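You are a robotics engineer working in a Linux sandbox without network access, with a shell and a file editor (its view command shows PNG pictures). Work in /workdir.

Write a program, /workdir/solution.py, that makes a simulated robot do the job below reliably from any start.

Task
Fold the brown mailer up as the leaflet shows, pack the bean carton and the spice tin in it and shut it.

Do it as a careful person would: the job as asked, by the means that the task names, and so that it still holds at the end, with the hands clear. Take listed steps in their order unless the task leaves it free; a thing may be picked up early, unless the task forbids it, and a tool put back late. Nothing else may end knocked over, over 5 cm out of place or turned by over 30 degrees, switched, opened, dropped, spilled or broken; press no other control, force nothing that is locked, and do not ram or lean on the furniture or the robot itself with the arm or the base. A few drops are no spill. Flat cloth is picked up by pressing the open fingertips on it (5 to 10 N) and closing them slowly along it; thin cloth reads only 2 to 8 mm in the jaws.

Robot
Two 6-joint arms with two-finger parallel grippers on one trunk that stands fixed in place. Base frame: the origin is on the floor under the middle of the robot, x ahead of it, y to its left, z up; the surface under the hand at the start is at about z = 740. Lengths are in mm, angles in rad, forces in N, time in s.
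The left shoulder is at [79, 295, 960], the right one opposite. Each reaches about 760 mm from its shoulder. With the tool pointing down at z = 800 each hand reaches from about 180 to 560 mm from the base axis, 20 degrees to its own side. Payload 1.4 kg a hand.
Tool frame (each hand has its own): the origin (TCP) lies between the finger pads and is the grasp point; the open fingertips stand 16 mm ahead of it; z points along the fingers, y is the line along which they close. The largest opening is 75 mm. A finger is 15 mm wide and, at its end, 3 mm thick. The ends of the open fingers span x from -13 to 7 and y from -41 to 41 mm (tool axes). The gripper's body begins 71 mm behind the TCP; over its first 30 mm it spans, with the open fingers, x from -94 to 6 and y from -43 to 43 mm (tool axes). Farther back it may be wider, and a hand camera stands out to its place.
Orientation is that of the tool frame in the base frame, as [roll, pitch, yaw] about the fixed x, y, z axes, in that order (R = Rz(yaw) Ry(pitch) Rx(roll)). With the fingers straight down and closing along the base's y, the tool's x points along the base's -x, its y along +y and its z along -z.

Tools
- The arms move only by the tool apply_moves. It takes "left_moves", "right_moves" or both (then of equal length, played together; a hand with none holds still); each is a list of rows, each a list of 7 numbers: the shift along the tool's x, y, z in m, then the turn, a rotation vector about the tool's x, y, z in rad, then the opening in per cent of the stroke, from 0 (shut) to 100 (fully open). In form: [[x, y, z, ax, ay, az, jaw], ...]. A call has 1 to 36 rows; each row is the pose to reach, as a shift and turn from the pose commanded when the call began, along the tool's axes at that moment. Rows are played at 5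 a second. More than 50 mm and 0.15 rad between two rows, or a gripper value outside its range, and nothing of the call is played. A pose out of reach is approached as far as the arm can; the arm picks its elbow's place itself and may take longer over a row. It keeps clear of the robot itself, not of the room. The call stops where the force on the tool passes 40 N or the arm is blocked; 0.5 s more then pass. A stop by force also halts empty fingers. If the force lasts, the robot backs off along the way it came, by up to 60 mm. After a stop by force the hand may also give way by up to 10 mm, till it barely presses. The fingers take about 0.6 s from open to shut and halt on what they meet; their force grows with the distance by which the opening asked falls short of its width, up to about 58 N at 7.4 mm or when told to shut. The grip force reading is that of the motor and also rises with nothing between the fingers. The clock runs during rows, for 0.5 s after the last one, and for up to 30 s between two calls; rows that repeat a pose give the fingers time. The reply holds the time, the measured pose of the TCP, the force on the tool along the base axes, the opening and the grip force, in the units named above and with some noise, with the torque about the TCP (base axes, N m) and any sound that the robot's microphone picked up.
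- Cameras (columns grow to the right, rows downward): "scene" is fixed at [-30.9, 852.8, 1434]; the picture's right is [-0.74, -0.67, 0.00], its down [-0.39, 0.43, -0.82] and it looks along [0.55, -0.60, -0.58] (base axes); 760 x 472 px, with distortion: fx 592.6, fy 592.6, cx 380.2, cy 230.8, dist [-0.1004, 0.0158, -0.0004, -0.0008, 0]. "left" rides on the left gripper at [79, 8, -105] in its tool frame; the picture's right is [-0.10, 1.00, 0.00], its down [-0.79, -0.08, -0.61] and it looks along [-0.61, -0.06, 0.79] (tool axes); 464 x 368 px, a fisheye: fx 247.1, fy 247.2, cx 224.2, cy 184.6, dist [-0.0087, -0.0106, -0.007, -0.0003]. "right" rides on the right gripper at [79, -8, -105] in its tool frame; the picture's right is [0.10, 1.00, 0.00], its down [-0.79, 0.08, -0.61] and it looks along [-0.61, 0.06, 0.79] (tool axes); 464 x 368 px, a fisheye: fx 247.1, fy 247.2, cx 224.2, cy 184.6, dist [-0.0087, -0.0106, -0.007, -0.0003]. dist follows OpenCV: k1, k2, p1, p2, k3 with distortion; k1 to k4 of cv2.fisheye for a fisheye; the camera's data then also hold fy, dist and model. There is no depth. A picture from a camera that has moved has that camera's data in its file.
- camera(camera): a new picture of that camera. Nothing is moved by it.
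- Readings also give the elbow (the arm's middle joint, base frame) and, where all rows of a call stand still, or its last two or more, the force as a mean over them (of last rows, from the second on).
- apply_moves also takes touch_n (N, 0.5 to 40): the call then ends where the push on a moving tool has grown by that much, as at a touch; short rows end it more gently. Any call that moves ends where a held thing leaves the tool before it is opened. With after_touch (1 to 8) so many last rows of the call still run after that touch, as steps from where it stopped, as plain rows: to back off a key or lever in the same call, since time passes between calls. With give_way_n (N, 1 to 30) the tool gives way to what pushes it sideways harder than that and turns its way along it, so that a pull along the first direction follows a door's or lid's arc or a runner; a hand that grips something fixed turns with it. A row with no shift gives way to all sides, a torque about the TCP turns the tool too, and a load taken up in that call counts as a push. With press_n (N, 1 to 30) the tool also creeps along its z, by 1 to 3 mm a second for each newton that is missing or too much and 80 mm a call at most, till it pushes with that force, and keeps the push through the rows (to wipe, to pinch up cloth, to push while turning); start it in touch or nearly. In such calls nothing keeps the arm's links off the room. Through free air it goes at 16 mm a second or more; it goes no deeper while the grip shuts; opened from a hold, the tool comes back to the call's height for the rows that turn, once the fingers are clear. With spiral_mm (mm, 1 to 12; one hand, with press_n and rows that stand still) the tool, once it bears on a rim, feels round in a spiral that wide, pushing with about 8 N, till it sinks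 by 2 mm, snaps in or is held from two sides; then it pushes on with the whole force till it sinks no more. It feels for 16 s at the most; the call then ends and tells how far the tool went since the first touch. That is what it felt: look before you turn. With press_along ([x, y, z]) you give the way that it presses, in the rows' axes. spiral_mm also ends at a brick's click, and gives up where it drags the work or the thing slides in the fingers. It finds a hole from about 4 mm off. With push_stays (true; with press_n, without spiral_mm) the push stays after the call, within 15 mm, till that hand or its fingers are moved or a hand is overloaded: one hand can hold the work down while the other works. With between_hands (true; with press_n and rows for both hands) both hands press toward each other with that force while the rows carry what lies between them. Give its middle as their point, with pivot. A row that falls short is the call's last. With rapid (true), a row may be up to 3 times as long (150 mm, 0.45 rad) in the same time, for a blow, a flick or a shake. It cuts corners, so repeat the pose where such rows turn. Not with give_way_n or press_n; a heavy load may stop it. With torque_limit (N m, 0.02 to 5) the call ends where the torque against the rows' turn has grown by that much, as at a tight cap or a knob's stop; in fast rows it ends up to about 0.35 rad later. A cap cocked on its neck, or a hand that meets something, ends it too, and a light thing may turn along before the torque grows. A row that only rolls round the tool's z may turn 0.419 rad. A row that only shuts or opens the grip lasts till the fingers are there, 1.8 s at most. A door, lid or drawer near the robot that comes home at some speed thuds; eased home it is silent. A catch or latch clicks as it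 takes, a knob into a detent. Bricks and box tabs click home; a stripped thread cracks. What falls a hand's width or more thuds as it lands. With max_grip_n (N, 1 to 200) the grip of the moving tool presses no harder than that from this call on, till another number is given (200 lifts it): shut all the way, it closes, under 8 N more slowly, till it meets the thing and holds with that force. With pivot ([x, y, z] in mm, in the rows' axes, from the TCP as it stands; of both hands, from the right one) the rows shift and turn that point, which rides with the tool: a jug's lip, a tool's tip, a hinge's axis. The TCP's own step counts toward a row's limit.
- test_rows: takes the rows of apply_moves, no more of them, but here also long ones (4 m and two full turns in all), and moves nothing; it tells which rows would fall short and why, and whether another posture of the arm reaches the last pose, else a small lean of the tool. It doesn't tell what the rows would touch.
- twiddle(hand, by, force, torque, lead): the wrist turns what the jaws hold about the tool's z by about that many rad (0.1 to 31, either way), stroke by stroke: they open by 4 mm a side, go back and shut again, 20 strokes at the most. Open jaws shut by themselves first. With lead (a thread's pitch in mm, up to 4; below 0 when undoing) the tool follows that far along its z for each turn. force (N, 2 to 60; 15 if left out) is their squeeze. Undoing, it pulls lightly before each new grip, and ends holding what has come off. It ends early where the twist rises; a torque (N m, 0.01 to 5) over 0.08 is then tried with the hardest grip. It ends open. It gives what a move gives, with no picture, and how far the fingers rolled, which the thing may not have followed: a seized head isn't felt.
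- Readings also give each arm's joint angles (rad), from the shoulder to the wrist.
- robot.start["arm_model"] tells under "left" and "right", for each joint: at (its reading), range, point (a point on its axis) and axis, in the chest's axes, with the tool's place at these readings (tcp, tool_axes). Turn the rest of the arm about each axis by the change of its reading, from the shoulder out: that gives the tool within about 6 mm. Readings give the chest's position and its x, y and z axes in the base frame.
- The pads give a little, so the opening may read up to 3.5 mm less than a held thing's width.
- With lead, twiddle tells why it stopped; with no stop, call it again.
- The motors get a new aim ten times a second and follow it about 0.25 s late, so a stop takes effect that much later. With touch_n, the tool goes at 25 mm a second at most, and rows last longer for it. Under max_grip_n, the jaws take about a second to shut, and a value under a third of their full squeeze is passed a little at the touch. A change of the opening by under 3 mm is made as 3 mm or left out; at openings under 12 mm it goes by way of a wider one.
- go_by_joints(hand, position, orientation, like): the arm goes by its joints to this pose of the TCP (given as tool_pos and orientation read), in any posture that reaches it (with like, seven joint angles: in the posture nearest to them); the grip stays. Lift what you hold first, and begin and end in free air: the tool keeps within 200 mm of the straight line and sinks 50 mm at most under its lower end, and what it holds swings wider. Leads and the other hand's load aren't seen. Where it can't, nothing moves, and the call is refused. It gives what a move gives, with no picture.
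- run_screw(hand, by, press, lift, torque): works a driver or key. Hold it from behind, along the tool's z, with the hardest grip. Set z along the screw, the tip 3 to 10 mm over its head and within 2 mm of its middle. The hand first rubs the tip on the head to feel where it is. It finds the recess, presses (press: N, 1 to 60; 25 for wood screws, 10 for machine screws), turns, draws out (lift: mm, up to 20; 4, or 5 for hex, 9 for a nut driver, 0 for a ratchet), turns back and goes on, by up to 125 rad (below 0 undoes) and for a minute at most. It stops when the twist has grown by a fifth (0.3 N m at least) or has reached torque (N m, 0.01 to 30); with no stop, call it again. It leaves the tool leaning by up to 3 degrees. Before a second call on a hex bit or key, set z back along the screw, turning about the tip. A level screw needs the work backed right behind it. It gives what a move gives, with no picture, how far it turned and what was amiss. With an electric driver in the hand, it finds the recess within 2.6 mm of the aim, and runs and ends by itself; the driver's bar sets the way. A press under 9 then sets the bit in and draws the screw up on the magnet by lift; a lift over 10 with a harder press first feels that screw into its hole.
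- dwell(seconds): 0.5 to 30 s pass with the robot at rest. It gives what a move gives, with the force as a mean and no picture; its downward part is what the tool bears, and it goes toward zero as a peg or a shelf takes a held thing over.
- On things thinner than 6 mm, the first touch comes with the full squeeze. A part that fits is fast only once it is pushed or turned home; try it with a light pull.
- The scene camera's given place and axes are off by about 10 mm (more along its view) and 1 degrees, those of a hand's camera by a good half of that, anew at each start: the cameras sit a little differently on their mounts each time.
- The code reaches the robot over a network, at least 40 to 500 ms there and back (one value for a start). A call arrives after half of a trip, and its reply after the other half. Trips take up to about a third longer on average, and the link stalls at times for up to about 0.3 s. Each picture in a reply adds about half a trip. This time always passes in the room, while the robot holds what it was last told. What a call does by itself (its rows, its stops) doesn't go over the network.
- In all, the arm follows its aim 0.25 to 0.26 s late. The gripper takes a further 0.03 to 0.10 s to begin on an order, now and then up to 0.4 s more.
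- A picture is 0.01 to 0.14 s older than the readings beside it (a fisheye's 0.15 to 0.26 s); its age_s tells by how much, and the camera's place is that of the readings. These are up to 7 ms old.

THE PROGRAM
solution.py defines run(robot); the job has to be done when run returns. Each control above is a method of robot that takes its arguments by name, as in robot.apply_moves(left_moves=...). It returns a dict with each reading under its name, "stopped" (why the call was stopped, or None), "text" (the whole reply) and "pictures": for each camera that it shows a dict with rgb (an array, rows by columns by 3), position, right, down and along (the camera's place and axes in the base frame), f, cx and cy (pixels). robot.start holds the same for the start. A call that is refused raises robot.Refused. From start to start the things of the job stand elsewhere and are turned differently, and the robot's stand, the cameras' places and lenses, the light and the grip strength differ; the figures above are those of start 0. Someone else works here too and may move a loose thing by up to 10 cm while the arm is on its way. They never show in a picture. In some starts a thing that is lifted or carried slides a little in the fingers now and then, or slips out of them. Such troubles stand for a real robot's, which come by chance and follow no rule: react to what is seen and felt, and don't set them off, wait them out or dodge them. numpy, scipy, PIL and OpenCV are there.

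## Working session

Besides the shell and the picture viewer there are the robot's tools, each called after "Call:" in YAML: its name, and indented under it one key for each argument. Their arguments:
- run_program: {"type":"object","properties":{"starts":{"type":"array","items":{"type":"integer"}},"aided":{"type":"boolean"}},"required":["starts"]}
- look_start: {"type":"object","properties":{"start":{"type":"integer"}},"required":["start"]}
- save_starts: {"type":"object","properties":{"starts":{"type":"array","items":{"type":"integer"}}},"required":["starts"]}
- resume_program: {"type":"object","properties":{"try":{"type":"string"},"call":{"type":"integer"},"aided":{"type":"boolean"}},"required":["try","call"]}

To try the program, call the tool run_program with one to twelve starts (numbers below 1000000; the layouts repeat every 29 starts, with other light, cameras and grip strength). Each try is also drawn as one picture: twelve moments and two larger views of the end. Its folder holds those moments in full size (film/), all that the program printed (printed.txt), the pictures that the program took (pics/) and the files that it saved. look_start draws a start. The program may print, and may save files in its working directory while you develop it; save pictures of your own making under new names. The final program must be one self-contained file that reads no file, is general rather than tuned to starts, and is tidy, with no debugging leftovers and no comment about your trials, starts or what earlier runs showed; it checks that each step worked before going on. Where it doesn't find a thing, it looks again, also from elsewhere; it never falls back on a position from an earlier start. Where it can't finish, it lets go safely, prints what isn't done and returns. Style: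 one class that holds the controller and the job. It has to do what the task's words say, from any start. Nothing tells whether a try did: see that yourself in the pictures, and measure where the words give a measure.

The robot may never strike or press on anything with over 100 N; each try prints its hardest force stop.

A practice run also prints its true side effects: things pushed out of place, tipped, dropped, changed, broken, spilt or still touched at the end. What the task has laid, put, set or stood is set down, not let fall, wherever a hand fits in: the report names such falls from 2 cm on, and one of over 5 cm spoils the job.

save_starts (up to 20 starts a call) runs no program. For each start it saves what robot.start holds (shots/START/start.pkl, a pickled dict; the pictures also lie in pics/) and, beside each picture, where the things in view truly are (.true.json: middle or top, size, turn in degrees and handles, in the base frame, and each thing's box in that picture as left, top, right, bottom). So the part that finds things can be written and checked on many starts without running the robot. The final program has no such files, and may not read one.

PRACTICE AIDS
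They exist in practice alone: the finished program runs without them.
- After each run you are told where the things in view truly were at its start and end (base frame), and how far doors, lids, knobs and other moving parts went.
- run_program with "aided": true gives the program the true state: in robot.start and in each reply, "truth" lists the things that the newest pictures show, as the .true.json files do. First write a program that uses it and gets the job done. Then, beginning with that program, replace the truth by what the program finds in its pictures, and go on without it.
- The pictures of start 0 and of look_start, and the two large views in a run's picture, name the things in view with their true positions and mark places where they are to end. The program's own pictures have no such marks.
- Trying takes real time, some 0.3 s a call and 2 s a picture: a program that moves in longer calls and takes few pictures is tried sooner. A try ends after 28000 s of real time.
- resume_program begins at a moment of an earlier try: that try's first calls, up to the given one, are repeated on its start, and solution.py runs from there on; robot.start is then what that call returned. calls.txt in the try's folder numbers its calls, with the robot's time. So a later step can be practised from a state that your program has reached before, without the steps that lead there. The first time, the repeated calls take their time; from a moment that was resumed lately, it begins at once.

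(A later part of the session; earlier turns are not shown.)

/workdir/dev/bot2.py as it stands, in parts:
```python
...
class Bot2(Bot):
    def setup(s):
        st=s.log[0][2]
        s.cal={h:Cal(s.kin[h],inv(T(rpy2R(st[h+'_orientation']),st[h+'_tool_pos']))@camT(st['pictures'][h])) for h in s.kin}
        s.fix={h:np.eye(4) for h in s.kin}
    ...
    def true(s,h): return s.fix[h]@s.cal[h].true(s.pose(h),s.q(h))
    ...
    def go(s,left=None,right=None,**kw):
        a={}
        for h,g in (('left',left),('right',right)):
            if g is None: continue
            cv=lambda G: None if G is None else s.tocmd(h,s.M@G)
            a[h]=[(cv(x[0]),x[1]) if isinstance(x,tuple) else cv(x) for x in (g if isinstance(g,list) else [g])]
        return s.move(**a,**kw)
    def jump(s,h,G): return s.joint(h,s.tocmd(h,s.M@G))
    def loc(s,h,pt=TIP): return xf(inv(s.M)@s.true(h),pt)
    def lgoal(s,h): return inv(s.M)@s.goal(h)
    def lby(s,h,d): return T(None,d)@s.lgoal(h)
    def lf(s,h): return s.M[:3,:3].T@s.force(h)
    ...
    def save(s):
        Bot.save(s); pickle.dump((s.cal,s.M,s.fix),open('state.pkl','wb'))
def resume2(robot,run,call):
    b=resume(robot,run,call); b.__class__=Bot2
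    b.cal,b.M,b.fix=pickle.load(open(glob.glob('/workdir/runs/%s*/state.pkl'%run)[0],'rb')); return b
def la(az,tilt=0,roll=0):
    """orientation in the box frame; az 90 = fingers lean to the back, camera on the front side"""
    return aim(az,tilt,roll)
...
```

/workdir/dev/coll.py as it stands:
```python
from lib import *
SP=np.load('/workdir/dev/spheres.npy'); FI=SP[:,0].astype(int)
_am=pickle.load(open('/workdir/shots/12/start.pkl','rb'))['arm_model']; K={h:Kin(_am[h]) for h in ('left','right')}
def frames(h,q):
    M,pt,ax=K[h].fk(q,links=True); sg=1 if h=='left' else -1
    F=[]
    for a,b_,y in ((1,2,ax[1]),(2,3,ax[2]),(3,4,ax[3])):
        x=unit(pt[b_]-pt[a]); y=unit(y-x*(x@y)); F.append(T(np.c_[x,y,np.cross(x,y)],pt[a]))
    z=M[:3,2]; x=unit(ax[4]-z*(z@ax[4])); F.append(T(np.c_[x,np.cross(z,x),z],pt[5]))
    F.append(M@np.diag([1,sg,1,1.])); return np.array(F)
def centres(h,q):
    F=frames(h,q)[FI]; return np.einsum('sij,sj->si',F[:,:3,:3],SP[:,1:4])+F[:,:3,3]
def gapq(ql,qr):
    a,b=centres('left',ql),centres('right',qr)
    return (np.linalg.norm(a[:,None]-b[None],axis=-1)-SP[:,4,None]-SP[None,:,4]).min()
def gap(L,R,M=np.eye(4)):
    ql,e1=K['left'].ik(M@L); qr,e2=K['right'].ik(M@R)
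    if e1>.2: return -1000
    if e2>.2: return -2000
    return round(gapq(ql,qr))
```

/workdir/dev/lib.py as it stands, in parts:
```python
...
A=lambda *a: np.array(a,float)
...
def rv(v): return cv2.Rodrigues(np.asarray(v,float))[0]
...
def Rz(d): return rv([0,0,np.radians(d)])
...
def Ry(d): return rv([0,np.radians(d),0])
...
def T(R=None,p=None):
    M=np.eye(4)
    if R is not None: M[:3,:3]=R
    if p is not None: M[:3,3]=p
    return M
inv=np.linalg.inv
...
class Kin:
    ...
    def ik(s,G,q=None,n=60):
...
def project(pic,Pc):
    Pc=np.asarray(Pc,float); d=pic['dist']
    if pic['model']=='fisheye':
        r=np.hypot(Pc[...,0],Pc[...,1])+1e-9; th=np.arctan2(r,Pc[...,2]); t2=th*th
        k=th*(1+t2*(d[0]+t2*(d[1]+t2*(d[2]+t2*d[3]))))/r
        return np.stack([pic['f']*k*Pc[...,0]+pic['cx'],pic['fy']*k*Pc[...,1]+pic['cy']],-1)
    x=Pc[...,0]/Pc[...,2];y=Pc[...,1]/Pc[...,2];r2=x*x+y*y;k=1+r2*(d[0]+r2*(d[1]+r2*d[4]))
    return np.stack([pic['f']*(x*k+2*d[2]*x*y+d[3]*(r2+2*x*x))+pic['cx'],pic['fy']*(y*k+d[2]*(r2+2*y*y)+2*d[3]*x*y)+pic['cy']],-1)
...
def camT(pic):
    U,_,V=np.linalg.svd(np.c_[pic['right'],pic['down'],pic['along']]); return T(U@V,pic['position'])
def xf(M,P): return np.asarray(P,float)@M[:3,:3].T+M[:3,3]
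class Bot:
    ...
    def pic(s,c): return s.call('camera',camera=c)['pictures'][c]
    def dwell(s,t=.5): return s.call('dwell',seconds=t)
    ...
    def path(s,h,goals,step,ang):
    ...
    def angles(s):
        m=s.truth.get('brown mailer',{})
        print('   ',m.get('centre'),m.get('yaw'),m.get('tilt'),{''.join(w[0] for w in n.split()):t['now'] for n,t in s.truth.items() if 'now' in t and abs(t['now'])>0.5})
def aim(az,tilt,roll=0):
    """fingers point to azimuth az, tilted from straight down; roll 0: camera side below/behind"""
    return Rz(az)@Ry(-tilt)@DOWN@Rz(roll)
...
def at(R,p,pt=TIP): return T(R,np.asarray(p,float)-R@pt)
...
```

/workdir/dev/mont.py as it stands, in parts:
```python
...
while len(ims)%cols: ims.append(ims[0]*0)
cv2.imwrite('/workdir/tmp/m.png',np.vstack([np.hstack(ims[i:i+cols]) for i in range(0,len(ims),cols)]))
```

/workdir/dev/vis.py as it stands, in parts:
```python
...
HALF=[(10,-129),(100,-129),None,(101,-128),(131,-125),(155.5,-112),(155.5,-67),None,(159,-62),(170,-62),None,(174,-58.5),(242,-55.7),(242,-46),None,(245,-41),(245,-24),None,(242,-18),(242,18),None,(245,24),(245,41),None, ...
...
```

```bash
cd /workdir; cat > solution.py <<'E'
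import sys; sys.path.insert(0,'/workdir/dev')
from bot2 import *
def run(robot):
    b=resume2(robot,'026',49); b.fix['right']=np.eye(4)
    RL=la(0,40); X=40; PY=0; pt=A(5,0,16); R=la(180,25); G=at(RL,[X-30,PY,1])
    def E(a,N=16,Tt=5.5,r=68):
        c,s=np.cos(np.radians(a)),np.sin(np.radians(a))
        return b.push('right',at(R,[X,-63-r*c,r*s],pt),[0,N*c+Tt*s,-N*s+Tt*c],pt)
    print(b.lgoal('right')[:3,3],E(26)[:3,3])
    for a in (28,34,40,46,52):
        b.go(right=[E(a-2),E(a),E(a+2)],hold=1); print(a+2,b.loc('right',pt),b.lf('right'),end=''); b.angles()
    P=lambda r,a: at(R,[X,-61.6-r*np.cos(np.radians(a)),r*np.sin(np.radians(a))],pt)
    b.go(right=[P(75,45),P(85,20)],left=b.push('left',G,[0,0,-25]),step=10,hold=2); b.angles()
    if b.truth['front wall']['now']<12: b.save(); return
    b.go(right=[P(80,3),P(55,5)],hold=2,step=10); b.angles()
    b.go(left=[b.push('left',G,[0,0,-10]),G])
    G=at(RL,[-40,20,1]); b.go(left=[b.lby('left',[0,0,15]),T(None,[0,0,15])@G],hold=1); b.go(left=[G,b.push('left',G,[0,0,-25])],step=4)
    print('CALL',b.n)
    for a in (70,90,110,130,150,165):
        b.go(right=[P(50,x) for x in np.arange(10,a+1,5)],step=12,hold=2); print(a,b.loc('right',pt),b.lf('right'),end=''); b.angles()
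        b.go(right=[P(50,x) for x in np.arange(a,9,-10)],step=20,hold=2); b.angles()
        if a in (130,): b.dwell(10); b.angles()
    b.dwell(5); b.angles(); b.dwell(20); b.angles()
    b.save()
E
```

```text
(no output)
```

Call:
resume_program:
  try: "026_start12"
  call: 49
  aided: true

```text
start 12: the program ran to its end; ended at 196 s after 25 calls; force stops 0; side effects: sampler is still touched; picture: runs/028_start12/film.png
truly, at the start (base frame, mm): brown mailer middle [376.0, -12.0, 741.0], turned -94.0 degrees; bean carton middle [499.0, 350.0, 751.0], turned -21.0 degrees; brown mailer inside top [380.0, -13.0, 743.0], turned -94.0 degrees; spice tin middle [559.0, -252.0, 749.0], turned -167.0 degrees; brown mailer right inner wall middle [361.0, -223.0, 741.0], turned to 0.0 degrees (shut 90.0, open 0.0); brown mailer right wall top middle [364.0, -187.0, 741.0], turned to 0.0 degrees (shut 90.0, open 0.0); brown mailer right outer wall middle [367.0, -149.0, 741.0], turned to 0.0 degrees (shut 90.0, open 0.0); brown mailer right front ear middle [273.0, -133.0, 741.0], turned to -0.0 degrees (shut 90.0, open 0.0); brown mailer left inner wall middle [391.0, 199.0, 741.0], turned to 0.0 degrees (shut 90.0, open 0.0); brown mailer right back ear middle [461.0, -146.0, 741.0], turned to 0.0 degrees (shut 90.0, open 0.0); brown mailer left wall top middle [388.0, 162.0, 741.0], turned to 0.0 degrees (shut 90.0, open 0.0); brown mailer left front ear middle [291.0, 122.0, 741.0], turned to -0.0 degrees (shut 90.0, open 0.0)
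truly, at the end (base frame, mm): brown mailer middle [419.0, -15.0, 741.0], turned -83.0 degrees; bean carton middle [499.0, 350.0, 751.0], turned -21.0 degrees; brown mailer inside top [423.0, -14.0, 743.0], turned -83.0 degrees; spice tin middle [559.0, -252.0, 749.0], turned -167.0 degrees; brown mailer front wall middle [331.0, -25.0, 762.0], turned to 36.7 degrees (shut 90.0, open 0.0); brown mailer left outer wall middle [403.0, 122.0, 742.0], turned to 0.1 degrees (shut 90.0, open 0.0); brown mailer back wall middle [514.0, -3.0, 741.0], turned to 0.0 degrees (shut 90.0, open 0.0); brown mailer left front ear middle [317.0, 101.0, 761.0], turned to -0.0 degrees (shut 90.0, open 0.0); brown mailer left back ear middle [497.0, 123.0, 742.0], turned to 0.1 degrees (shut 90.0, open 0.0); brown mailer left wall top middle [398.0, 159.0, 742.0], turned to -0.0 degrees (shut 90.0, open 0.0); brown mailer right front ear middle [348.0, -152.0, 761.0], turned to -0.0 degrees (shut 90.0, open 0.0); brown mailer left inner wall middle [394.0, 195.0, 742.0], turned to -0.0 degrees (shut 90.0, open 0.0); brown mailer lid middle [607.0, 8.0, 742.0], turned to 0.0 degrees (shut 90.0, open 0.0); brown mailer right outer wall middle [436.0, -151.0, 742.0], turned to 0.1 degrees (shut 90.0, open 0.0); brown mailer left lid wing middle [594.0, 125.0, 742.0], turned to 0.0 degrees (shut 90.0, open 0.0); brown mailer right back ear middle [528.0, -130.0, 742.0], turned to 0.1 degrees (shut 90.0, open 0.0)
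truly, parts that move: brown mailer right inner wall turns from 90 (shut) to 0 (open) degrees: 0 at the start, 0 to 0 on the way, 0 at the end; brown mailer right wall top turns from 90 (shut) to 0 (open) degrees: 0 at the start, 0 to 0 on the way, 0 at the end; brown mailer right outer wall turns from 90 (shut) to 0 (open) degrees: 0 at the start, 0 to 0.1 on the way, 0.1 at the end; brown mailer right front ear turns from 90 (shut) to 0 (open) degrees: -0 at the start, -0 to -0 on the way, -0 at the end; brown mailer left inner wall turns from 90 (shut) to 0 (open) degrees: 0 at the start, 0 to 0 on the way, -0 at the end; brown mailer right back ear turns from 90 (shut) to 0 (open) degrees: 0 at the start, 0 to 0.1 on the way, 0.1 at the end; brown mailer left wall top turns from 90 (shut) to 0 (open) degrees: 0 at the start, 0 to 0 on the way, -0 at the end; brown mailer left front ear turns from 90 (shut) to 0 (open) degrees: -0 at the start, -0 to -0 on the way, -0 at the end
[ 25.61 -64.55  64.98] [ 28.73 -70.62  60.98]
30 [  42.99 -118.34   31.84] [  0.05 -14.04  -1.4 ]    [376.0, -12.0, 741.0] -94.0 0 {'fw': 27.3}
36 [  43.31 -114.47   38.36] [  0.77 -14.28   1.9 ]    [376.0, -12.0, 741.0] -94.0 0 {'fw': 34.1}
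42 [  43.55 -111.7    42.29] [ -0.76 -14.     3.3 ]    [376.0, -12.0, 741.0] -94.0 0 {'fw': 38.5}
48 [  43.55 -106.38   48.53] [  1.68 -13.11   4.  ]    [376.0, -12.0, 741.0] -94.0 0 {'fw': 45.4}
54 [  43.73 -101.21   53.05] [  3.46 -11.47   7.  ]    [376.0, -12.0, 741.0] -94.0 0 {'fw': 52.0}
    [376.0, -12.0, 741.0] -94.0 0 {'fw': 23.2}
    [376.0, -12.0, 741.0] -94.0 0 {'fw': 23.5}
CALL 59
70 [ 42.4  -90.75  44.82] [ 0.17 -4.63 -1.79]    [386.0, -12.0, 741.0] -93.0 0 {'fw': 58.3}
    [386.0, -12.0, 741.0] -93.0 0 {'fw': 17.2}
90 [ 42.99 -83.54  49.09] [ 1.38 -8.06  4.  ]    [386.0, -12.0, 741.0] -93.0 0 {'fw': 64.4}
    [386.0, -12.0, 741.0] -93.0 0 {'fw': 18.2}
110 [ 43.4  -79.85  50.26] [  2.35 -10.98  12.61]    [386.0, -12.0, 741.0] -93.0 0 {'fw': 67.4}
    [386.0, -13.0, 741.0] -93.0 0 {'fw': 18.1}
130 [ 44.42 -88.44  44.96] [  0.82 -14.93  17.86]    [387.0, -13.0, 741.0] -93.0 0 {'fw': 58.4}
    [391.0, -13.0, 741.0] -91.0 0 {'fw': 35.9}
    [391.0, -13.0, 741.0] -91.0 0 {'fw': 35.9}
150 [ 56.07 -70.23  25.41] [  3.87 -12.86   7.57]    [419.0, -15.0, 741.0] -83.0 0 {'fw': 33.2}
    [419.0, -15.0, 741.0] -83.0 0 {'fw': 36.7}
165 [ 41.54 -15.52  12.72] [ 1.55 -2.61  1.21]    [419.0, -15.0, 741.0] -83.0 0 {'fw': 36.7}
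    [419.0, -15.0, 741.0] -83.0 0 {'fw': 36.7}
    [419.0, -15.0, 741.0] -83.0 0 {'fw': 36.7}
    [419.0, -15.0, 741.0] -83.0 0 {'fw': 36.7}
```

```bash
cd /workdir; head -12 runs/028*/printed.txt
```

```text
[ 25.61 -64.55  64.98] [ 28.73 -70.62  60.98]
30 [  42.99 -118.34   31.84] [  0.05 -14.04  -1.4 ]    [376.0, -12.0, 741.0] -94.0 0 {'fw': 27.3}
36 [  43.31 -114.47   38.36] [  0.77 -14.28   1.9 ]    [376.0, -12.0, 741.0] -94.0 0 {'fw': 34.1}
42 [  43.55 -111.7    42.29] [ -0.76 -14.     3.3 ]    [376.0, -12.0, 741.0] -94.0 0 {'fw': 38.5}
48 [  43.55 -106.38   48.53] [  1.68 -13.11   4.  ]    [376.0, -12.0, 741.0] -94.0 0 {'fw': 45.4}
54 [  43.73 -101.21   53.05] [  3.46 -11.47   7.  ]    [376.0, -12.0, 741.0] -94.0 0 {'fw': 52.0}
    [376.0, -12.0, 741.0] -94.0 0 {'fw': 23.2}
    [376.0, -12.0, 741.0] -94.0 0 {'fw': 23.5}
CALL 59
70 [ 42.4  -90.75  44.82] [ 0.17 -4.63 -1.79]    [386.0, -12.0, 741.0] -93.0 0 {'fw': 58.3}
    [386.0, -12.0, 741.0] -93.0 0 {'fw': 17.2}
90 [ 42.99 -83.54  49.09] [ 1.38 -8.06  4.  ]    [386.0, -12.0, 741.0] -93.0 0 {'fw': 64.4}
```

```bash
cd /workdir; ls tmp; python3 - <<'E'
import json,glob
names=set()
for s in range(29):
    for f in glob.glob('shots/%d/pics/*.true.json'%s):
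        d=json.load(open(f))
        for t in (d if isinstance(d,list) else d.get('things')): names.add(t['name'])
print(names)
E
cat > tmp/lay.py <<'E'
import sys,json; sys.path.insert(0,'/workdir/dev')
from vis import *
ims=[]
for s in range(29):
    st=pickle.load(open('shots/%d/start.pkl'%s,'rb')); pic=st['pictures']['scene']; sc=.21
    Y,X=np.meshgrid(np.arange(700,-750,-1/sc),np.arange(950,-50,-1/sc)); Pc=xf(inv(camT(pic)),np.stack([X,Y,0*X+740],-1))
    uv=project(pic,Pc).astype('f4'); uv[(Pc[...,2]<50)|(np.hypot(Pc[...,0],Pc[...,1])>Pc[...,2]*.9)]=-9
    im=cv2.remap(pic['rgb'][...,::-1].copy(),uv[...,0],uv[...,1],cv2.INTER_LINEAR)
    px=lambda p:(int((700-p[1])*sc),int((950-p[0])*sc))
    tr={}
    for f in glob.glob('shots/%d/pics/*.true.json'%s):
        d=json.load(open(f))
        for t in (d if isinstance(d,list) else d.get('things')): tr[t['name']]=t
    for n,t in tr.items():
        if 'size' in t and 'centre' in t:
            M=T(Rz(t['yaw']),t['centre']); a,b=t['size'][0]/2,t['size'][1]/2
            P=[(a,b,0),(a,-b,0),(-a,-b,0),(-a,b,0)]
            if n=='brown mailer':
                H=[(*p,0) for p in HALF if p]; P=H+[(-x,y,z) for x,y,z in H[::-1]]
            cv2.polylines(im,[np.array([px(p) for p in xf(M,P)])],1,(0,255,0))
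    for y in (300,-300): cv2.circle(im,px((60,y)),4,(0,0,255),-1)
    for x in (200,400,600): cv2.line(im,px((x,700)),px((x,660)),(0,255,255))
    cv2.putText(im,str(s),(3,14),0,.5,(0,255,255),1); ims.append(im)
ims.append(ims[0]*0)
cv2.imwrite('tmp/m.png',np.vstack([np.hstack(ims[i:i+5]) for i in range(0,30,5)]))
E
python3 tmp/lay.py
```

```text
S.npy
a.png
b.png
c.png
c1.py
c2.py
c3.py
c4.py
cal.pkl
cal1.py
cal2.py
cal3.py
cal4.py
collB.pkl
fing.py
g.py
k.py
m.png
o.py
reach.py
top.py
{'brown mailer left lid wing', 'brown mailer right outer wall', 'brown mailer right inner wall', 'brown mailer left inner wall', 'brown mailer right front ear', 'brown mailer right wall top', 'brown mailer lid', 'sprouter lid', 'brown mailer left outer wall', 'leaflet', 'spice tin', 'brown mailer left back ear', 'brown mailer left front ear', 'brown mailer left wall top', 'brown mailer tuck flap', 'bean carton', 'brown mailer right lid wing', 'brown mailer back wall', 'brown mailer', 'brown mailer inside', 'brown mailer front wall', 'brown mailer right back ear'}
```

View /workdir/tmp/m.png

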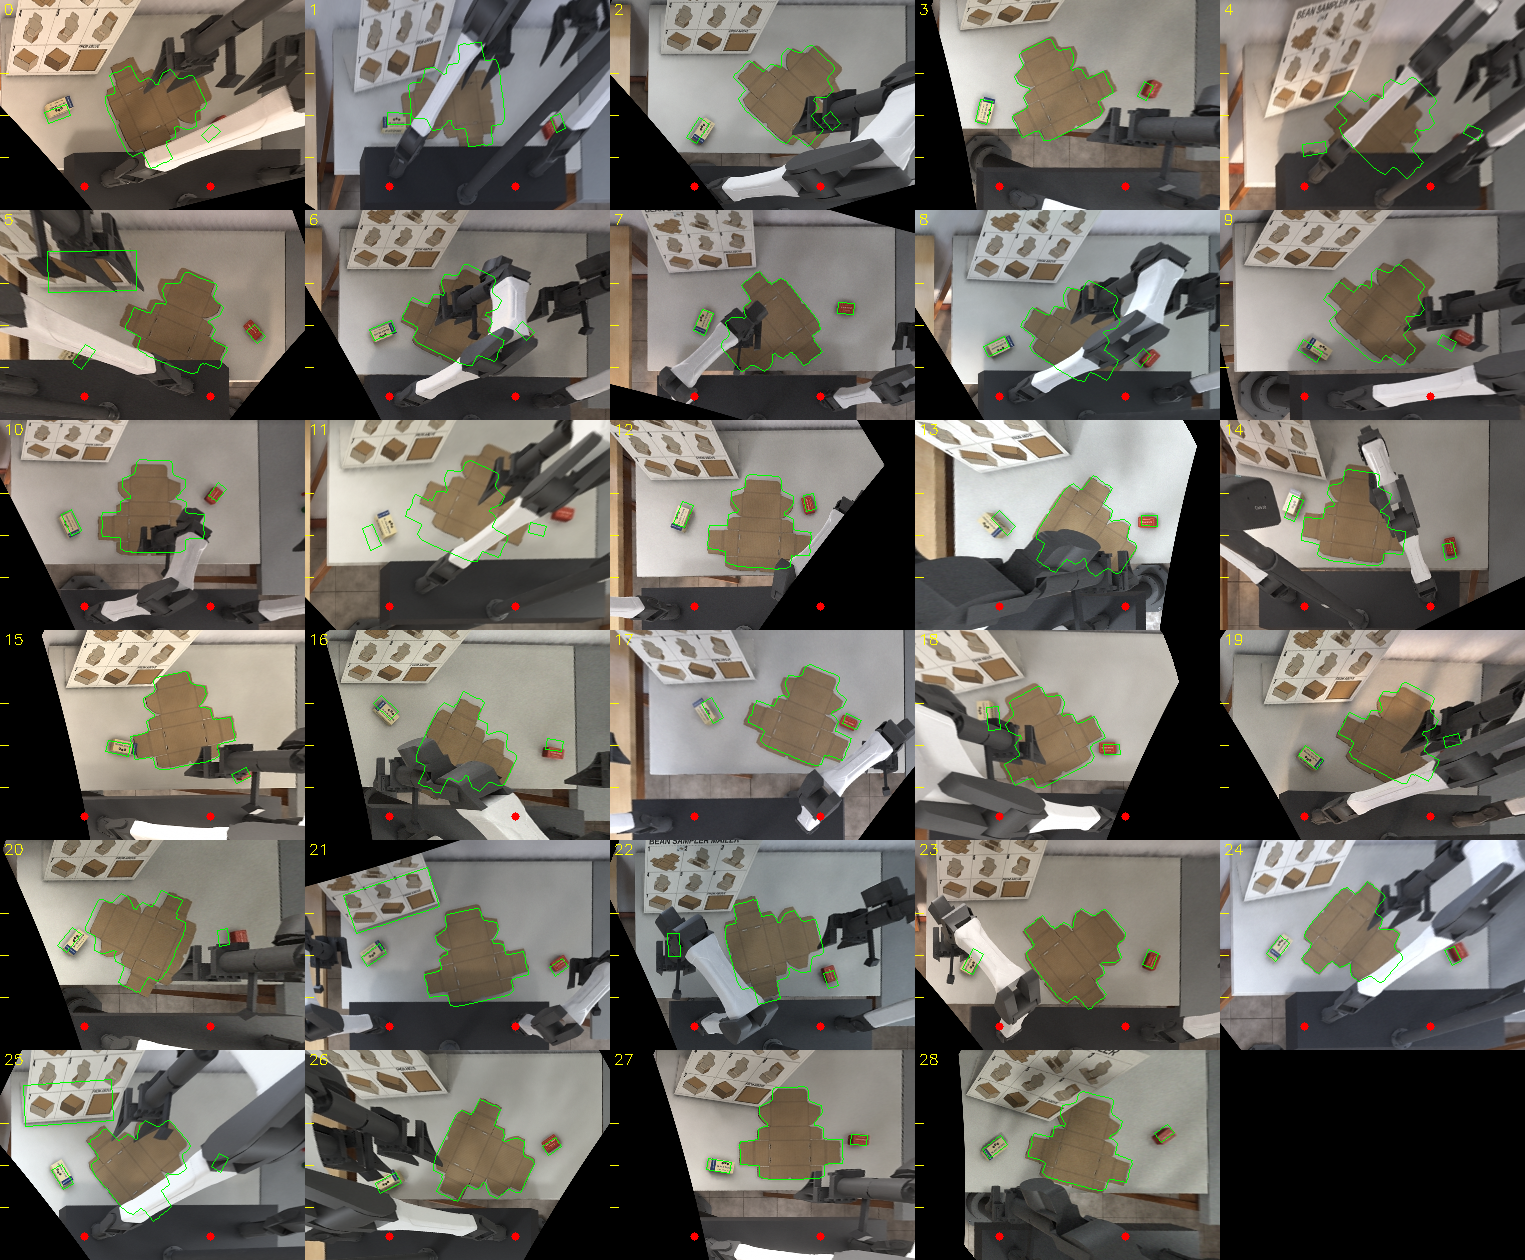

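```bash
cd /workdir; cat > dev/box.py <<'E'
from coll import *
def mirror(P): return [(-x,y) for x,y in P[::-1]]
def both(P): return P+mirror(P)
# name: parent, point on hinge, axis, outline
PAN={'base':(None,None,None,both([(103.3,-61.6),(103.3,61.6)])),
 'front':('base',(0,-61.6),(-1,0),both([(10,-129),(100,-129),(100,-61.6)])),
 'back':('base',(0,61.7),(1,0),both([(100,61.7),(100,129.6)])),
 'lid':('back',(0,129.6),(1,0),both([(92,129.6),(92,249.3)])),
 'tuck':('lid',(0,249.3),(1,0),both([(86,249.3),(86,292),(81,304),(69,310.5)]))}
SIDE={'fear':('front',100,[(100,-128),(131,-125),(155.5,-112),(155.5,-67),(100,-66)]),
 'bear':('back',100,[(100,66),(155.5,67),(155.5,112),(131,125),(100,128)]),
 'wing':('lid',92,[(92,133),(110,140.5),(122,150),(133,162),(143,175),(149,185),(149,222),(92,243)]),
 'outer':('base',103.3,[(103.3,-62),(171.3,-62),(171.3,62),(103.3,62)]),
 'top':('outer',171.3,[(171.3,-58.5),(178,-58.5),(178,58.5),(171.3,58.5)]),
 'inner':('top',178,[(178,-58.5),(242,-55.7),(242,-45),(245,-42),(245,-23),(242,-20),(242,20),(245,23),(245,42),(242,45),(242,55.7),(178,58.5)])}
for n,(p,x,P) in SIDE.items():
    for s,sg in (('R',1),('L',-1)): PAN[n+s]=(p+s if p in SIDE else p,(sg*x,0),(0,-sg),P if sg>0 else mirror(P))
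def panels(ang):
    F={}
    for n,(p,h,a,P) in PAN.items():
        if p is None: F[n]=T(None,[0,0,1.5]); continue
        R=rv(A(*a,0)*np.radians(ang.get(n,0))); h=A(*h,0); F[n]=F[p]@T(R,h-R@h)
    return F
def pdist(P,poly):
    poly=np.array(poly,float); a=poly; b=np.roll(poly,-1,0); d=b-a; v=P[:,None,:2]-a
    t=np.clip((v*d).sum(-1)/(d*d).sum(-1),0,1); e=np.linalg.norm(v-t[...,None]*d,axis=-1).min(1)
    cr=((a[:,1]>P[:,None,1])!=(b[:,1]>P[:,None,1]))&(P[:,None,0]<a[:,0]+d[:,0]*(P[:,None,1]-a[:,1])/np.where(d[:,1]==0,1e-9,d[:,1]))
    return np.hypot(np.where(cr.sum(1)%2==1,0,e),P[:,2])-1.5
def handpts(jaw):
    g=jaw*.375; out={}; zs=np.arange(16,-57,-3.)
    xi=np.interp(-zs,[-16,-12,0,20,40,55],[3,-3.5,-15,-29,-46,-94]); th=np.interp(-zs,[-16,-11,0,10,20,40,56],[2.8,3.8,5.8,7.3,11,19.3,25])
    P=[(x,s*(g+t),z) for z,x0,t0 in zip(zs,xi,th) for x in np.linspace(x0,6.5,int((6.5-x0)/4)+2) for s in (1,-1) for t in (0,t0)]
    P=np.array(P); out['tip']=(P[P[:,2]>4],0); out['fing']=(P[P[:,2]<=4],0)
    out['body']=(np.array([(x,y,z) for x in np.linspace(-94,6,15) for y in np.linspace(-43,43,13) for z in np.linspace(-71,-101,5) if x in(-94,6) or abs(y)==43 or z in(-71,-101)]),0)
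    out['cam']=(np.array([(x,0,-120) for x in range(0,91,6)]),17); out['mot']=(np.array([(-44,0,z) for z in range(-110,-180,-10)]),30)
    return out
def check(h,G,jaw,ang,M,lim=12,q0=None):
    q,e=K[h].ik(M@G,q0)
    if e>.2: return 'UNREACH %.0f q%s'%(e,np.degrees(q).round(0))
    parts={k:(xf(G,P),r) for k,(P,r) in handpts(jaw).items()}; C=centres(h,q)
    parts['wrist']=(xf(inv(M),C[6:13]),SP[6:13,4]-3); o=[]
    for n,F in panels(ang).items():
        for k,(P,r) in parts.items():
            d=(pdist(xf(inv(F),P),PAN[n][3])-r).min()
            if d<(lim if k not in('tip','fing') else 5) : o.append('%s-%s %.0f'%(k,n,d))
    for k in ('body','cam','wrist'):
        P,r=parts[k]
        if (P[:,2]-r).min()<lim: o.append('%s-table %.0f'%(k,(P[:,2]-r).min()))
        W=xf(M,P); d=(np.hypot(np.maximum(W[:,0]-135,0),np.maximum(np.maximum(885-W[:,2],W[:,2]-925),0))-r).min()
        if d<25: o.append('%s-shelf %.0f'%(k,d))
    m=np.degrees(np.minimum(q-K[h].rng[:,0],K[h].rng[:,1]-q))
    if m.min()<10: o.append('J%d lim %.0f'%(m.argmin()+1,m.min()))
    return ' | '.join(o)
E
cat > tmp/g.py <<'E'
import sys; sys.path.insert(0,'/workdir/dev')
from box import *
M=T(Rz(-90),[376,-12,740])
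def roll(psi,lean=25):
    return Ry(psi)@aim(90,lean)
up=dict(front=90,back=90,fearR=90,bearR=90)
L=at(aim(20,40),[-30,0,3]); print(check('left',L,0,up,M))
for fold in (0,30,60,90,120,150,180):
    ang=dict(up,outerR=90,topR=min(fold,90),innerR=max(0,fold-90)); F=panels(ang)
    pi=xf(F['innerR'],[178+38,-20,-1.5]); po=xf(F['outerR'],[171-38,-20,-1.5]); d=pi-po
    psi=np.degrees(np.arctan2(d[2],-d[0])); 
    for lean in (15,25):
        R=roll(psi,lean); jaw=min(100,np.linalg.norm(d)/.75); G=at(R,(pi+po)/2)
        print(fold,lean,round(psi),round(jaw),check('right',G,jaw,ang,M),gap(L,G,M))
E
python3 tmp/g.py
```

```text
tip-base -1 | body-front 0 | wrist-tuck 9 | cam-fearL -1
0 15 90 100 UNREACH 97 q[ -1.  67. 138. -88.  14.  90.] -2000
0 25 90 100 UNREACH 149 q[ -1.  69. 147. -88.  24.  90.] -2000
30 15 74 100 tip-fearR 2 | tip-outerR -1 | tip-innerR -1 106
30 25 74 100 tip-fearR 2 | tip-outerR -1 | tip-innerR -1 105
60 15 58 98 tip-fearR 3 | fing-wingR 3 | body-wingR 9 | tip-outerR -0 | tip-innerR -0 100
60 25 58 98 tip-fearR 3 | tip-outerR -1 | tip-innerR -1 98
90 15 41 81 tip-fearR 3 | fing-wingR 3 | body-wingR 7 | tip-outerR -0 | tip-innerR -0 90
90 25 41 81 tip-fearR 3 | tip-outerR -0 | tip-innerR -0 93
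120 15 26 62 fing-lid 3 | body-lid 7 | tip-fearR 3 | fing-wingR 3 | body-wingR 7 | tip-outerR -0 | fing-outerR 5 | tip-innerR -0 81
120 25 26 62 tip-fearR 3 | tip-outerR -0 | fing-outerR 5 | tip-innerR -0 82
150 15 12 39 fing-lid 3 | body-lid 7 | wrist-tuck -5 | tip-fearR 3 | fing-wingR 3 | body-wingR 7 | tip-outerR -0 | fing-outerR 2 | tip-innerR -0 | fing-innerR 3 63
150 25 12 39 tip-fearR 3 | tip-outerR -0 | fing-outerR 2 | tip-innerR -0 | fing-innerR 3 65
180 15 2 13 fing-lid 3 | body-lid 7 | wrist-tuck -7 | tip-fearR 3 | fing-fearR 2 | fing-wingR 3 | body-wingR 7 | tip-outerR -0 | fing-outerR 0 | fing-topR -1 | tip-innerR -0 | fing-innerR -1 56
180 25 2 13 tip-fearR 3 | fing-fearR 2 | tip-outerR -0 | fing-outerR 0 | fing-topR -1 | tip-innerR -0 | fing-innerR -1 51
```

```bash
cd /workdir; cat > dev/bot3.py <<'E'
from bot2 import *
import box as BX
SM=np.diag([-1.,1,1,1]); ST=np.diag([1.,-1,1,1])
cs=lambda a:(np.cos(np.radians(a)),np.sin(np.radians(a)))
NAMES={'front wall':'front','back wall':'back','lid':'lid','tuck flap':'tuck'}
for s,S in (('right','R'),('left','L')):
    for a,c in (('front ear','fear'),('back ear','bear'),('lid wing','wing'),('outer wall','outer'),('wall top','top'),('inner wall','inner')): NAMES[s+' '+a]=c+S
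class W:
    def __init__(s,R,p,F=None,jaw=None,pt=TIP): s.R,s.p,s.F,s.jaw,s.pt=R,A(*p),F,jaw,A(*pt); s.G=at(R,p,s.pt)
class Bot3(Bot2):
    side=1
    def hand(s,role): return ('right','left')[(role=='pin')^(s.side<0)]
    def conv(s,h,w):
        G,F,pt=w.G,w.F,w.pt
        if s.side<0: G=SM@G@ST; pt=pt*[1,-1,1]; F=None if F is None else A(*F)*[-1,1,1]
        if F is not None: G=s.push(h,G,F,pt)
        return G if w.jaw is None else (G,w.jaw)
    def do(s,work=None,pin=None,**kw):
        a={}
        for role,ws in (('work',work),('pin',pin)):
            if ws is not None: h=s.hand(role); a[h]=[s.conv(h,w) for w in (ws if isinstance(ws,list) else [ws])]
        return s.go(**a,**kw)
    def hop(s,role,w): h=s.hand(role); G=s.conv(h,w); return s.jump(h,G[0] if isinstance(G,tuple) else G)
    def ang(s): return {NAMES[n]:t['now'] for n,t in s.truth.items() if n in NAMES}
    def tM(s):
        t=s.truth['brown mailer']; return T(Rz(t['yaw']),[*t['centre'][:2],740])
    def retrack(s):
        if not hasattr(s,'off'):
            t=[t for t in s.log[0][2]['truth'] if t['name']=='brown mailer'][0]; s.off=s.M0@inv(T(Rz(t['yaw']),[*t['centre'][:2],740]))
        s.M=s.off@s.tM()
    def st(s,tag='',role='work',pt=TIP):
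        h=s.hand(role); m=s.truth['brown mailer']; k=A(s.side,1,1)
        print('[%d]'%s.n,tag,(s.loc(h,pt*[1,s.side,1])*k).round(1),(s.lf(h)*k).round(1),'|',*[int(x) for x in m['centre']],m['yaw'],m['tilt'] or '',' '.join('%s=%.0f'%(n,a) for n,a in s.ang().items() if abs(a)>1))
    def save(s):
        Bot.save(s); pickle.dump((s.cal,s.M0,s.fix),open('state.pkl','wb'))
def resume3(robot,run,call):
    b=resume2(robot,run,call); b.__class__=Bot3; b.M0=b.M.copy(); b.fix={h:np.eye(4) for h in b.fix}; b.retrack(); return b
def chk(tag,M,ang,work=None,pin=None,side=1):
    o=''
    Gs={}
    for role,w in (('work',work),('pin',pin)):
        if w is None: continue
        h=('right','left')[(role=='pin')^(side<0)]; G=w.G if side>0 else SM@w.G@ST; Gs[h]=G
        a=ang if side>0 else {k[:-1]+{'R':'L','L':'R'}.get(k[-1],k[-1]):v for k,v in ang.items()}
        r=BX.check(h,G,w.jaw or 0,a,M); o+='  %s: %s'%(role,r) if r else ''
    if len(Gs)==2:
        g=BX.gap(Gs['left'],Gs['right'],M)
        if g<25: o+='  GAP %d'%g
    print(tag,o)
E
cat > tmp/g.py <<'E'
import sys; sys.path.insert(0,'/workdir/dev')
from bot3 import *
M=T(Rz(-90),[376,-12,740])
def fw(a,X=60,R=aim(180,25)):
    c,s=cs(a)
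    p=A(X,-61.6-67.4*c-1.5*s-6.5,1.5+67.4*s-1.5*c-13) if a<=80 else A(X,-61.6-55*c-4.5*s,1.5+55*s-1.5*c)
    return W(R,p)
for pin in (W(aim(-10,40),[0,30,3]),W(aim(-10,35),[-20,30,3])):
  for a in (23,50,80,90,110,130,150,165): chk(a,M,dict(front=a),fw(a),pin)
E
python3 tmp/g.py
```

```text
23   work: tip-front 1 | fing-front -0  pin: tip-base -1
50   work: tip-front 2 | fing-front 1  pin: tip-base -1
80   work: tip-front 2 | fing-front 1  pin: tip-base -1
90   work: tip-front -1 | fing-front -1  pin: tip-base -1
110   work: tip-front -0 | fing-front 1  pin: tip-base -1  GAP 20
130   work: tip-front -1 | fing-front 4  pin: tip-base -1  GAP 11
150   work: tip-front -1  pin: tip-base -1  GAP 7
165   work: tip-front -1  pin: tip-base -1  GAP 10
23   work: tip-front 1 | fing-front -0  pin: tip-base -1
50   work: tip-front 2 | fing-front 1  pin: tip-base -1
80   work: tip-front 2 | fing-front 1  pin: tip-base -1
90   work: tip-front -1 | fing-front -1  pin: tip-base -1
110   work: tip-front -0 | fing-front 1  pin: tip-base -1  GAP 22
130   work: tip-front -1 | fing-front 4  pin: tip-base -1  GAP 14
150   work: tip-front -1  pin: tip-base -1  GAP 11
165   work: tip-front -1  pin: tip-base -1  GAP 13
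```

```bash
cd /workdir; cat >> dev/box.py <<'E'
from scipy.spatial import cKDTree
_gap=gap
def gap(L,R,M=np.eye(4),jl=0,jr=0):
    g=_gap(L,R,M)
    if g<-500: return g
    a,b=handpts(jl),handpts(jr)
    for P,r in a.values():
        t=cKDTree(xf(L,P))
        for Q,r2 in b.values(): g=min(g,t.query(xf(R,Q))[0].min()-r-r2-5)
    return round(g)
E
sed -i "s/g=BX.gap(Gs\['left'\],Gs\['right'\],M)/g=BX.gap(Gs['left'],Gs['right'],M,*([pin.jaw or 0,work.jaw or 0][::side]))/" dev/bot3.py
cat > tmp/g.py <<'E'
import sys; sys.path.insert(0,'/workdir/dev')
from bot3 import *
M=T(Rz(-90),[376,-12,740])
def fw(a,X=75,R=aim(180,30)):
    c,s=cs(a)
    p=A(X,-61.6-67.4*c-1.5*s-6.5,1.5+67.4*s-1.5*c-13) if a<=80 else A(X,-61.6-55*c-4.5*s,1.5+55*s-1.5*c)
    return W(R,p)
for pin in (W(aim(-10,40),[0,30,3]),W(aim(-10,40),[-20,30,3]),W(aim(0,40),[-20,30,3])):
  for a in (50,90,110,130,150,165): chk(a,M,dict(front=a),fw(a),pin)
E
python3 tmp/g.py
```

```text
50   work: tip-front 2 | fing-front 0  pin: tip-base -1
90   work: tip-front -1 | fing-front -1  pin: tip-base -1
110   work: tip-front -0 | fing-front 1  pin: tip-base -1
130   work: tip-front -1 | fing-front 4  pin: tip-base -1  GAP 18
150   work: tip-front -1  pin: tip-base -1  GAP 8
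165   work: tip-front -1  pin: tip-base -1  GAP 4
50   work: tip-front 2 | fing-front 0  pin: tip-base -1
90   work: tip-front -1 | fing-front -1  pin: tip-base -1
110   work: tip-front -0 | fing-front 1  pin: tip-base -1
130   work: tip-front -1 | fing-front 4  pin: tip-base -1
150   work: tip-front -1  pin: tip-base -1  GAP 24
165   work: tip-front -1  pin: tip-base -1  GAP 15
50   work: tip-front 2 | fing-front 0  pin: tip-base -1
90   work: tip-front -1 | fing-front -1  pin: tip-base -1
110   work: tip-front -0 | fing-front 1  pin: tip-base -1
130   work: tip-front -1 | fing-front 4  pin: tip-base -1
150   work: tip-front -1  pin: tip-base -1  GAP 20
165   work: tip-front -1  pin: tip-base -1  GAP 15
```

```bash
cd /workdir; cat > dev/ops.py <<'E'
from bot3 import *
def pin_down(b,R,p,N=25,jaw=0):
    x,y=p; b.pinw=lambda F=(0,0,-N): W(R,[x,y,1.5],F)
    b.do(pin=[W(R,[x,y,20],jaw=jaw),W(R,[x,y,8])],hold=2)
    b.do(pin=[b.pinw((0,0,-N*k)) for k in (0,.15,.3,.5,.75,1)],hold=1)
def pin_up(b,z=25):
    w=b.pinw((0,0,0)); b.do(pin=[b.pinw((0,0,-12)),b.pinw((0,0,-4)),w,W(w.R,w.p+[0,0,z])])
def edge_lift(b,R,hinge,out,r,N,Tq,upto,cancel=.7,show=True):
    """hinge: point on the hinge line, out: unit vector from the hinge to the edge"""
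    hinge,out=A(*hinge,0),A(*out,0)
    P=lambda d,z: hinge+out*d+Z*z
    b.do(work=[W(R,P(r+9,25),jaw=0),W(R,P(r+9,8))],hold=2)
    b.do(work=W(R,P(r+9,-2)),step=4,hold=1)
    if show: b.st('down')
    ks=np.linspace(0,1,6)[1:]; pz=b.pinw().F[2]
    ws=[W(R,P(r+2,-2),-out*N*k) for k in ks]; ps=[b.pinw(out*N*k*cancel+Z*pz) for k in ks]
    ws+=[W(R,P(r+2,z),-out*N) for z in (-1,0)]
    b.do(work=ws,pin=ps)
    if show: b.st('load')
    ws=[];a=0
    while a<upto:
        a=min(upto,a+np.degrees((1.5 if a*r<1200 else 3)/r)); c,s=cs(a); t=Tq*min(1,a/18)
        ws.append(W(R,P(r*c+2,r*s),-N*(out*c+Z*s)+t*(Z*c-out*s)))
    b.do(work=ws)
    if show: b.st('lift')
    c,s=cs(upto)
    b.do(work=[W(R,P(r*c+10,r*s+6)),W(R,P(r+20,r*s+6))],pin=[b.pinw()],step=15,hold=1)
    if show: b.st('free')
def fw(a,X=75,R=aim(180,30),Tq=0):
    c,s=cs(a)
    p=A(X,-61.6-67.4*c-1.5*s-6.5,1.5+67.4*s-1.5*c-13) if a<=80 else A(X,-61.6-55*c-4.5*s,1.5+55*s-1.5*c)
    return W(R,p,Tq*A(0,s,c))
E
cat > solution.py <<'E'
import sys; sys.path.insert(0,'/workdir/dev')
from ops import *
def run(robot):
    b=resume3(robot,'013',38)
    b.do(pin=W(aim(30,25),[-50,0,25]))
    R=aim(180,25); b.hop('work',W(R,[22,-138,40]))
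    pin_down(b,aim(-10,40),(-25,30))
    edge_lift(b,R,(22,-61.6),(0,-1),67.4,16,5.5,50)
    b.save()
    if b.ang()['front']<15: return
    b.do(work=W(aim(180,30),[75,-145,12]),hold=1)
    for top in (90,110,130,150,165):
        b.do(work=[fw(a,Tq=min(5.5,(a-20)/10)) for a in np.arange(25,top+1,5)],hold=2); b.st(top)
        b.do(work=[fw(a) for a in np.arange(top-10,24,-10)],hold=1); b.st('rest')
    b.dwell(15); b.st('later')
    b.save()
E
```

```text
(no output)
```

Call:
resume_program:
  try: "013_start12"
  call: 38
  aided: true

```text
start 12: the program ran to its end; ended at 75 s after 9 calls; force stops 0; side effects: sampler is still touched; picture: runs/029_start12/film.png
truly, at the start (base frame, mm): brown mailer middle [376.0, -12.0, 741.0], turned -94.0 degrees; bean carton middle [499.0, 350.0, 751.0], turned -21.0 degrees; brown mailer inside top [380.0, -13.0, 743.0], turned -94.0 degrees; spice tin middle [559.0, -252.0, 749.0], turned -167.0 degrees; brown mailer right inner wall middle [361.0, -223.0, 741.0], turned to 0.0 degrees (shut 90.0, open 0.0); brown mailer right wall top middle [364.0, -187.0, 741.0], turned to 0.0 degrees (shut 90.0, open 0.0); brown mailer right outer wall middle [367.0, -149.0, 741.0], turned to 0.0 degrees (shut 90.0, open 0.0); brown mailer right front ear middle [273.0, -133.0, 741.0], turned to -0.0 degrees (shut 90.0, open 0.0); brown mailer left inner wall middle [391.0, 199.0, 741.0], turned to 0.0 degrees (shut 90.0, open 0.0); brown mailer right back ear middle [461.0, -146.0, 741.0], turned to 0.0 degrees (shut 90.0, open 0.0); brown mailer left wall top middle [388.0, 162.0, 741.0], turned to 0.0 degrees (shut 90.0, open 0.0); brown mailer left front ear middle [291.0, 122.0, 741.0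], turned to -0.0 degrees (shut 90.0, open 0.0)
truly, at the end (base frame, mm): brown mailer middle [377.0, -12.0, 741.0], turned -93.0 degrees; bean carton middle [499.0, 350.0, 751.0], turned -21.0 degrees; brown mailer inside top [381.0, -13.0, 743.0], turned -93.0 degrees; spice tin middle [559.0, -252.0, 749.0], turned -167.0 degrees; brown mailer back wall middle [472.0, -18.0, 742.0], turned to 0.0 degrees (shut 90.0, open 0.0); brown mailer front wall middle [282.0, -7.0, 742.0], turned to 0.0 degrees (shut 90.0, open 0.0); brown mailer left outer wall middle [384.0, 125.0, 742.0], turned to 0.0 degrees (shut 90.0, open 0.0); brown mailer left back ear middle [478.0, 110.0, 742.0], turned to 0.0 degrees (shut 90.0, open 0.0); brown mailer right front ear middle [276.0, -135.0, 742.0], turned to 0.0 degrees (shut 90.0, open 0.0); brown mailer left wall top middle [386.0, 162.0, 742.0], turned to 0.0 degrees (shut 90.0, open 0.0); brown mailer left front ear middle [290.0, 120.0, 742.0], turned to 0.0 degrees (shut 90.0, open 0.0); brown mailer lid middle [566.0, -23.0, 742.0], turned to -0.0 degrees (shut 90.0, open 0.0); brown mailer left inner wall middle [388.0, 199.0, 742.0], turned to -0.0 degrees (shut 90.0, open 0.0); brown mailer right back ear middle [464.0, -145.0, 742.0], turned to 0.0 degrees (shut 90.0, open 0.0); brown mailer right outer wall middle [369.0, -150.0, 742.0], turned to 0.1 degrees (shut 90.0, open 0.0); brown mailer left lid wing middle [573.0, 94.0, 742.0], turned to 0.0 degrees (shut 90.0, open 0.0)
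truly, parts that move: brown mailer right inner wall turns from 90 (shut) to 0 (open) degrees: 0 at the start, 0 to 0 on the way, -0 at the end; brown mailer right wall top turns from 90 (shut) to 0 (open) degrees: 0 at the start, 0 to 0 on the way, -0 at the end; brown mailer right outer wall turns from 90 (shut) to 0 (open) degrees: 0 at the start, 0 to 0.1 on the way, 0.1 at the end; brown mailer right front ear turns from 90 (shut) to 0 (open) degrees: -0 at the start, -0 to -0 on the way, 0 at the end; brown mailer left inner wall turns from 90 (shut) to 0 (open) degrees: 0 at the start, 0 to 0 on the way, -0 at the end; brown mailer right back ear turns from 90 (shut) to 0 (open) degrees: 0 at the start, 0 to 0 on the way, 0 at the end; brown mailer left wall top turns from 90 (shut) to 0 (open) degrees: 0 at the start, 0 to 0 on the way, 0 at the end; brown mailer left front ear turns from 90 (shut) to 0 (open) degrees: -0 at the start, -0 to -0 on the way, 0 at the end
[44] down [  25.1 -138.    -0.3] [ 3.3 -0.9 11.2] | 376 -12 741 -94.0  
[45] load [  25.2 -127.7    0.7] [  4.9 -13.8   1.7] | 376 -12 741 -94.0  
[46] lift [ 17.2 -59.5  58.2] [-0.4 -1.  -0.7] | 377 -12 741 -93.0  
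[47] free [  24.1 -150.7   56.6] [-1.   1.4 -1.2] | 377 -12 741 -93.0
```

```bash
cd /workdir; cat > solution.py <<'E'
import sys; sys.path.insert(0,'/workdir/dev')
from ops import *
def run(robot):
    b=resume3(robot,'013',38)
    b.do(pin=W(aim(30,25),[-50,0,25]))
    R=aim(180,25); b.hop('work',W(R,[30,-138,40]))
    pin_down(b,aim(-10,40),(-15,25))
    out=A(0,-1,0); hinge=A(30,-61.6,0); P=lambda d,z: hinge+out*d+Z*z; r=67.4
    for name,R,jaw,pt,N,e in (('pad12',Rx(12)@aim(180,15),60,(5,22.5,16),7,-1),('back',aim(180,15),0,TIP,7,2),('back15',Rx(18)@aim(180,15),0,TIP,7,2),('pad25',Rx(25)@aim(180,15),40,(5,15,16),7,-1)):
        if jaw and (R@A(0,1,0))[1]>0: pt=A(*pt)*[1,-1,1]
        w=lambda p,F=None: W(R,p,F,jaw,pt)
        b.do(work=[w(P(r+9,25)),w(P(r+9,8))],hold=2); b.do(work=w(P(r+9,-1)),step=4,hold=1)
        b.do(work=[w(P(r+e,-1),-out*N*k) for k in (.3,.6,1)]+[w(P(r+e,z),-out*N) for z in (0,1)],hold=1); b.st(name,pt=A(*pt))
        o=''
        for a in np.arange(3,17,2.5):
            c,s=cs(a); b.do(work=[w(P(r*cs(x)[0]+e,r*cs(x)[1]+.5),-N*out+Z*2*min(1,x/8)) for x in (a-1.2,a)]); f=b.ang()['front']; o+=' %.1f%s'%(f,b.lf('right').round(0))
            if f<a/2-1: break
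        print(o)
        b.do(work=[w(P(r+10,25))],hold=1)
    b.save()
E
```

```text
(no output)
```

Call:
resume_program:
  try: "013_start12"
  call: 38
  aided: true

```text
start 12: the program ran to its end; ended at 104 s after 32 calls; force stops 0; side effects: sampler is still touched; picture: runs/030_start12/film.png
truly, at the start (base frame, mm): brown mailer middle [376.0, -12.0, 741.0], turned -94.0 degrees; bean carton middle [499.0, 350.0, 751.0], turned -21.0 degrees; brown mailer inside top [380.0, -13.0, 743.0], turned -94.0 degrees; spice tin middle [559.0, -252.0, 749.0], turned -167.0 degrees; brown mailer right inner wall middle [361.0, -223.0, 741.0], turned to 0.0 degrees (shut 90.0, open 0.0); brown mailer right wall top middle [364.0, -187.0, 741.0], turned to 0.0 degrees (shut 90.0, open 0.0); brown mailer right outer wall middle [367.0, -149.0, 741.0], turned to 0.0 degrees (shut 90.0, open 0.0); brown mailer right front ear middle [273.0, -133.0, 741.0], turned to -0.0 degrees (shut 90.0, open 0.0); brown mailer left inner wall middle [391.0, 199.0, 741.0], turned to 0.0 degrees (shut 90.0, open 0.0); brown mailer right back ear middle [461.0, -146.0, 741.0], turned to 0.0 degrees (shut 90.0, open 0.0); brown mailer left wall top middle [388.0, 162.0, 741.0], turned to 0.0 degrees (shut 90.0, open 0.0); brown mailer left front ear middle [291.0, 122.0, 741.0], turned to -0.0 degrees (shut 90.0, open 0.0)
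truly, at the end (base frame, mm): brown mailer middle [377.0, -12.0, 741.0], turned -94.0 degrees; bean carton middle [499.0, 350.0, 751.0], turned -21.0 degrees; brown mailer inside top [381.0, -13.0, 743.0], turned -94.0 degrees; spice tin middle [559.0, -252.0, 749.0], turned -167.0 degrees; brown mailer back wall middle [472.0, -19.0, 741.0], turned to 0.0 degrees (shut 90.0, open 0.0); brown mailer front wall middle [282.0, -6.0, 742.0], turned to 0.0 degrees (shut 90.0, open 0.0); brown mailer left outer wall middle [386.0, 125.0, 742.0], turned to 0.0 degrees (shut 90.0, open 0.0); brown mailer left back ear middle [479.0, 109.0, 742.0], turned to 0.0 degrees (shut 90.0, open 0.0); brown mailer right front ear middle [275.0, -134.0, 742.0], turned to 0.0 degrees (shut 90.0, open 0.0); brown mailer left wall top middle [388.0, 162.0, 742.0], turned to -0.0 degrees (shut 90.0, open 0.0); brown mailer left front ear middle [291.0, 121.0, 742.0], turned to -0.0 degrees (shut 90.0, open 0.0); brown mailer lid middle [566.0, -25.0, 741.0], turned to -0.0 degrees (shut 90.0, open 0.0); brown mailer right outer wall middle [368.0, -150.0, 742.0], turned to 0.0 degrees (shut 90.0, open 0.0); brown mailer right back ear middle [463.0, -146.0, 742.0], turned to 0.0 degrees (shut 90.0, open 0.0); brown mailer left inner wall middle [391.0, 199.0, 742.0], turned to -0.0 degrees (shut 90.0, open 0.0); brown mailer left lid wing middle [574.0, 92.0, 742.0], turned to 0.0 degrees (shut 90.0, open 0.0)
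truly, parts that move: brown mailer right inner wall turns from 90 (shut) to 0 (open) degrees: 0 at the start, 0 to 0 on the way, -0 at the end; brown mailer right wall top turns from 90 (shut) to 0 (open) degrees: 0 at the start, 0 to 0 on the way, -0 at the end; brown mailer right outer wall turns from 90 (shut) to 0 (open) degrees: 0 at the start, 0 to 0 on the way, 0 at the end; brown mailer right front ear turns from 90 (shut) to 0 (open) degrees: -0 at the start, -0 to -0 on the way, 0 at the end; brown mailer left inner wall turns from 90 (shut) to 0 (open) degrees: 0 at the start, 0 to 0 on the way, -0 at the end; brown mailer right back ear turns from 90 (shut) to 0 (open) degrees: 0 at the start, 0 to 0 on the way, 0 at the end; brown mailer left wall top turns from 90 (shut) to 0 (open) degrees: 0 at the start, 0 to 0 on the way, -0 at the end; brown mailer left front ear turns from 90 (shut) to 0 (open) degrees: -0 at the start, -0 to -0 on the way, -0 at the end
[45] pad12 [  31.5 -127.1    1.2] [ 2.8 -5.3 -0.6] | 376 -12 741 -94.0  
 0.6[-0. -5. -3.] 3.2[ 0. -5. -4.] 6.0[ 1. -6. -4.] 0.3[-0. -1. -2.]
[53] back [  31.9 -129.2    0.4] [ 0.6 -6.3 -0.8] | 376 -12 741 -94.0  
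 1.6[ 1. -5. -4.] 4.5[ 0. -5. -3.] 6.5[ 1. -4. -3.] 8.8[ 0. -5. -3.] 11.3[ 0. -6. -5.] 0.0[-2.  0. -2.]
  [61] ["right hand out of reach, approached as far as the arm can: row 4 (row 4: the arm would meet the robot's body; "]
  [62] ["right hand out of reach, approached as far as the arm can: row 2 (row 2: the arm would meet the robot's body; "]
[63] back15 [  27.9 -115.4   30. ] [-2.5 -0.5 -1.4] | 377 -12 741 -94.0  
 0.0[-0. -0. -2.]
[68] pad25 [  29.1 -113.5   30. ] [ 0.   0.  -1.8] | 377 -12 741 -94.0  
 0.0[-0. -1. -2.]
```

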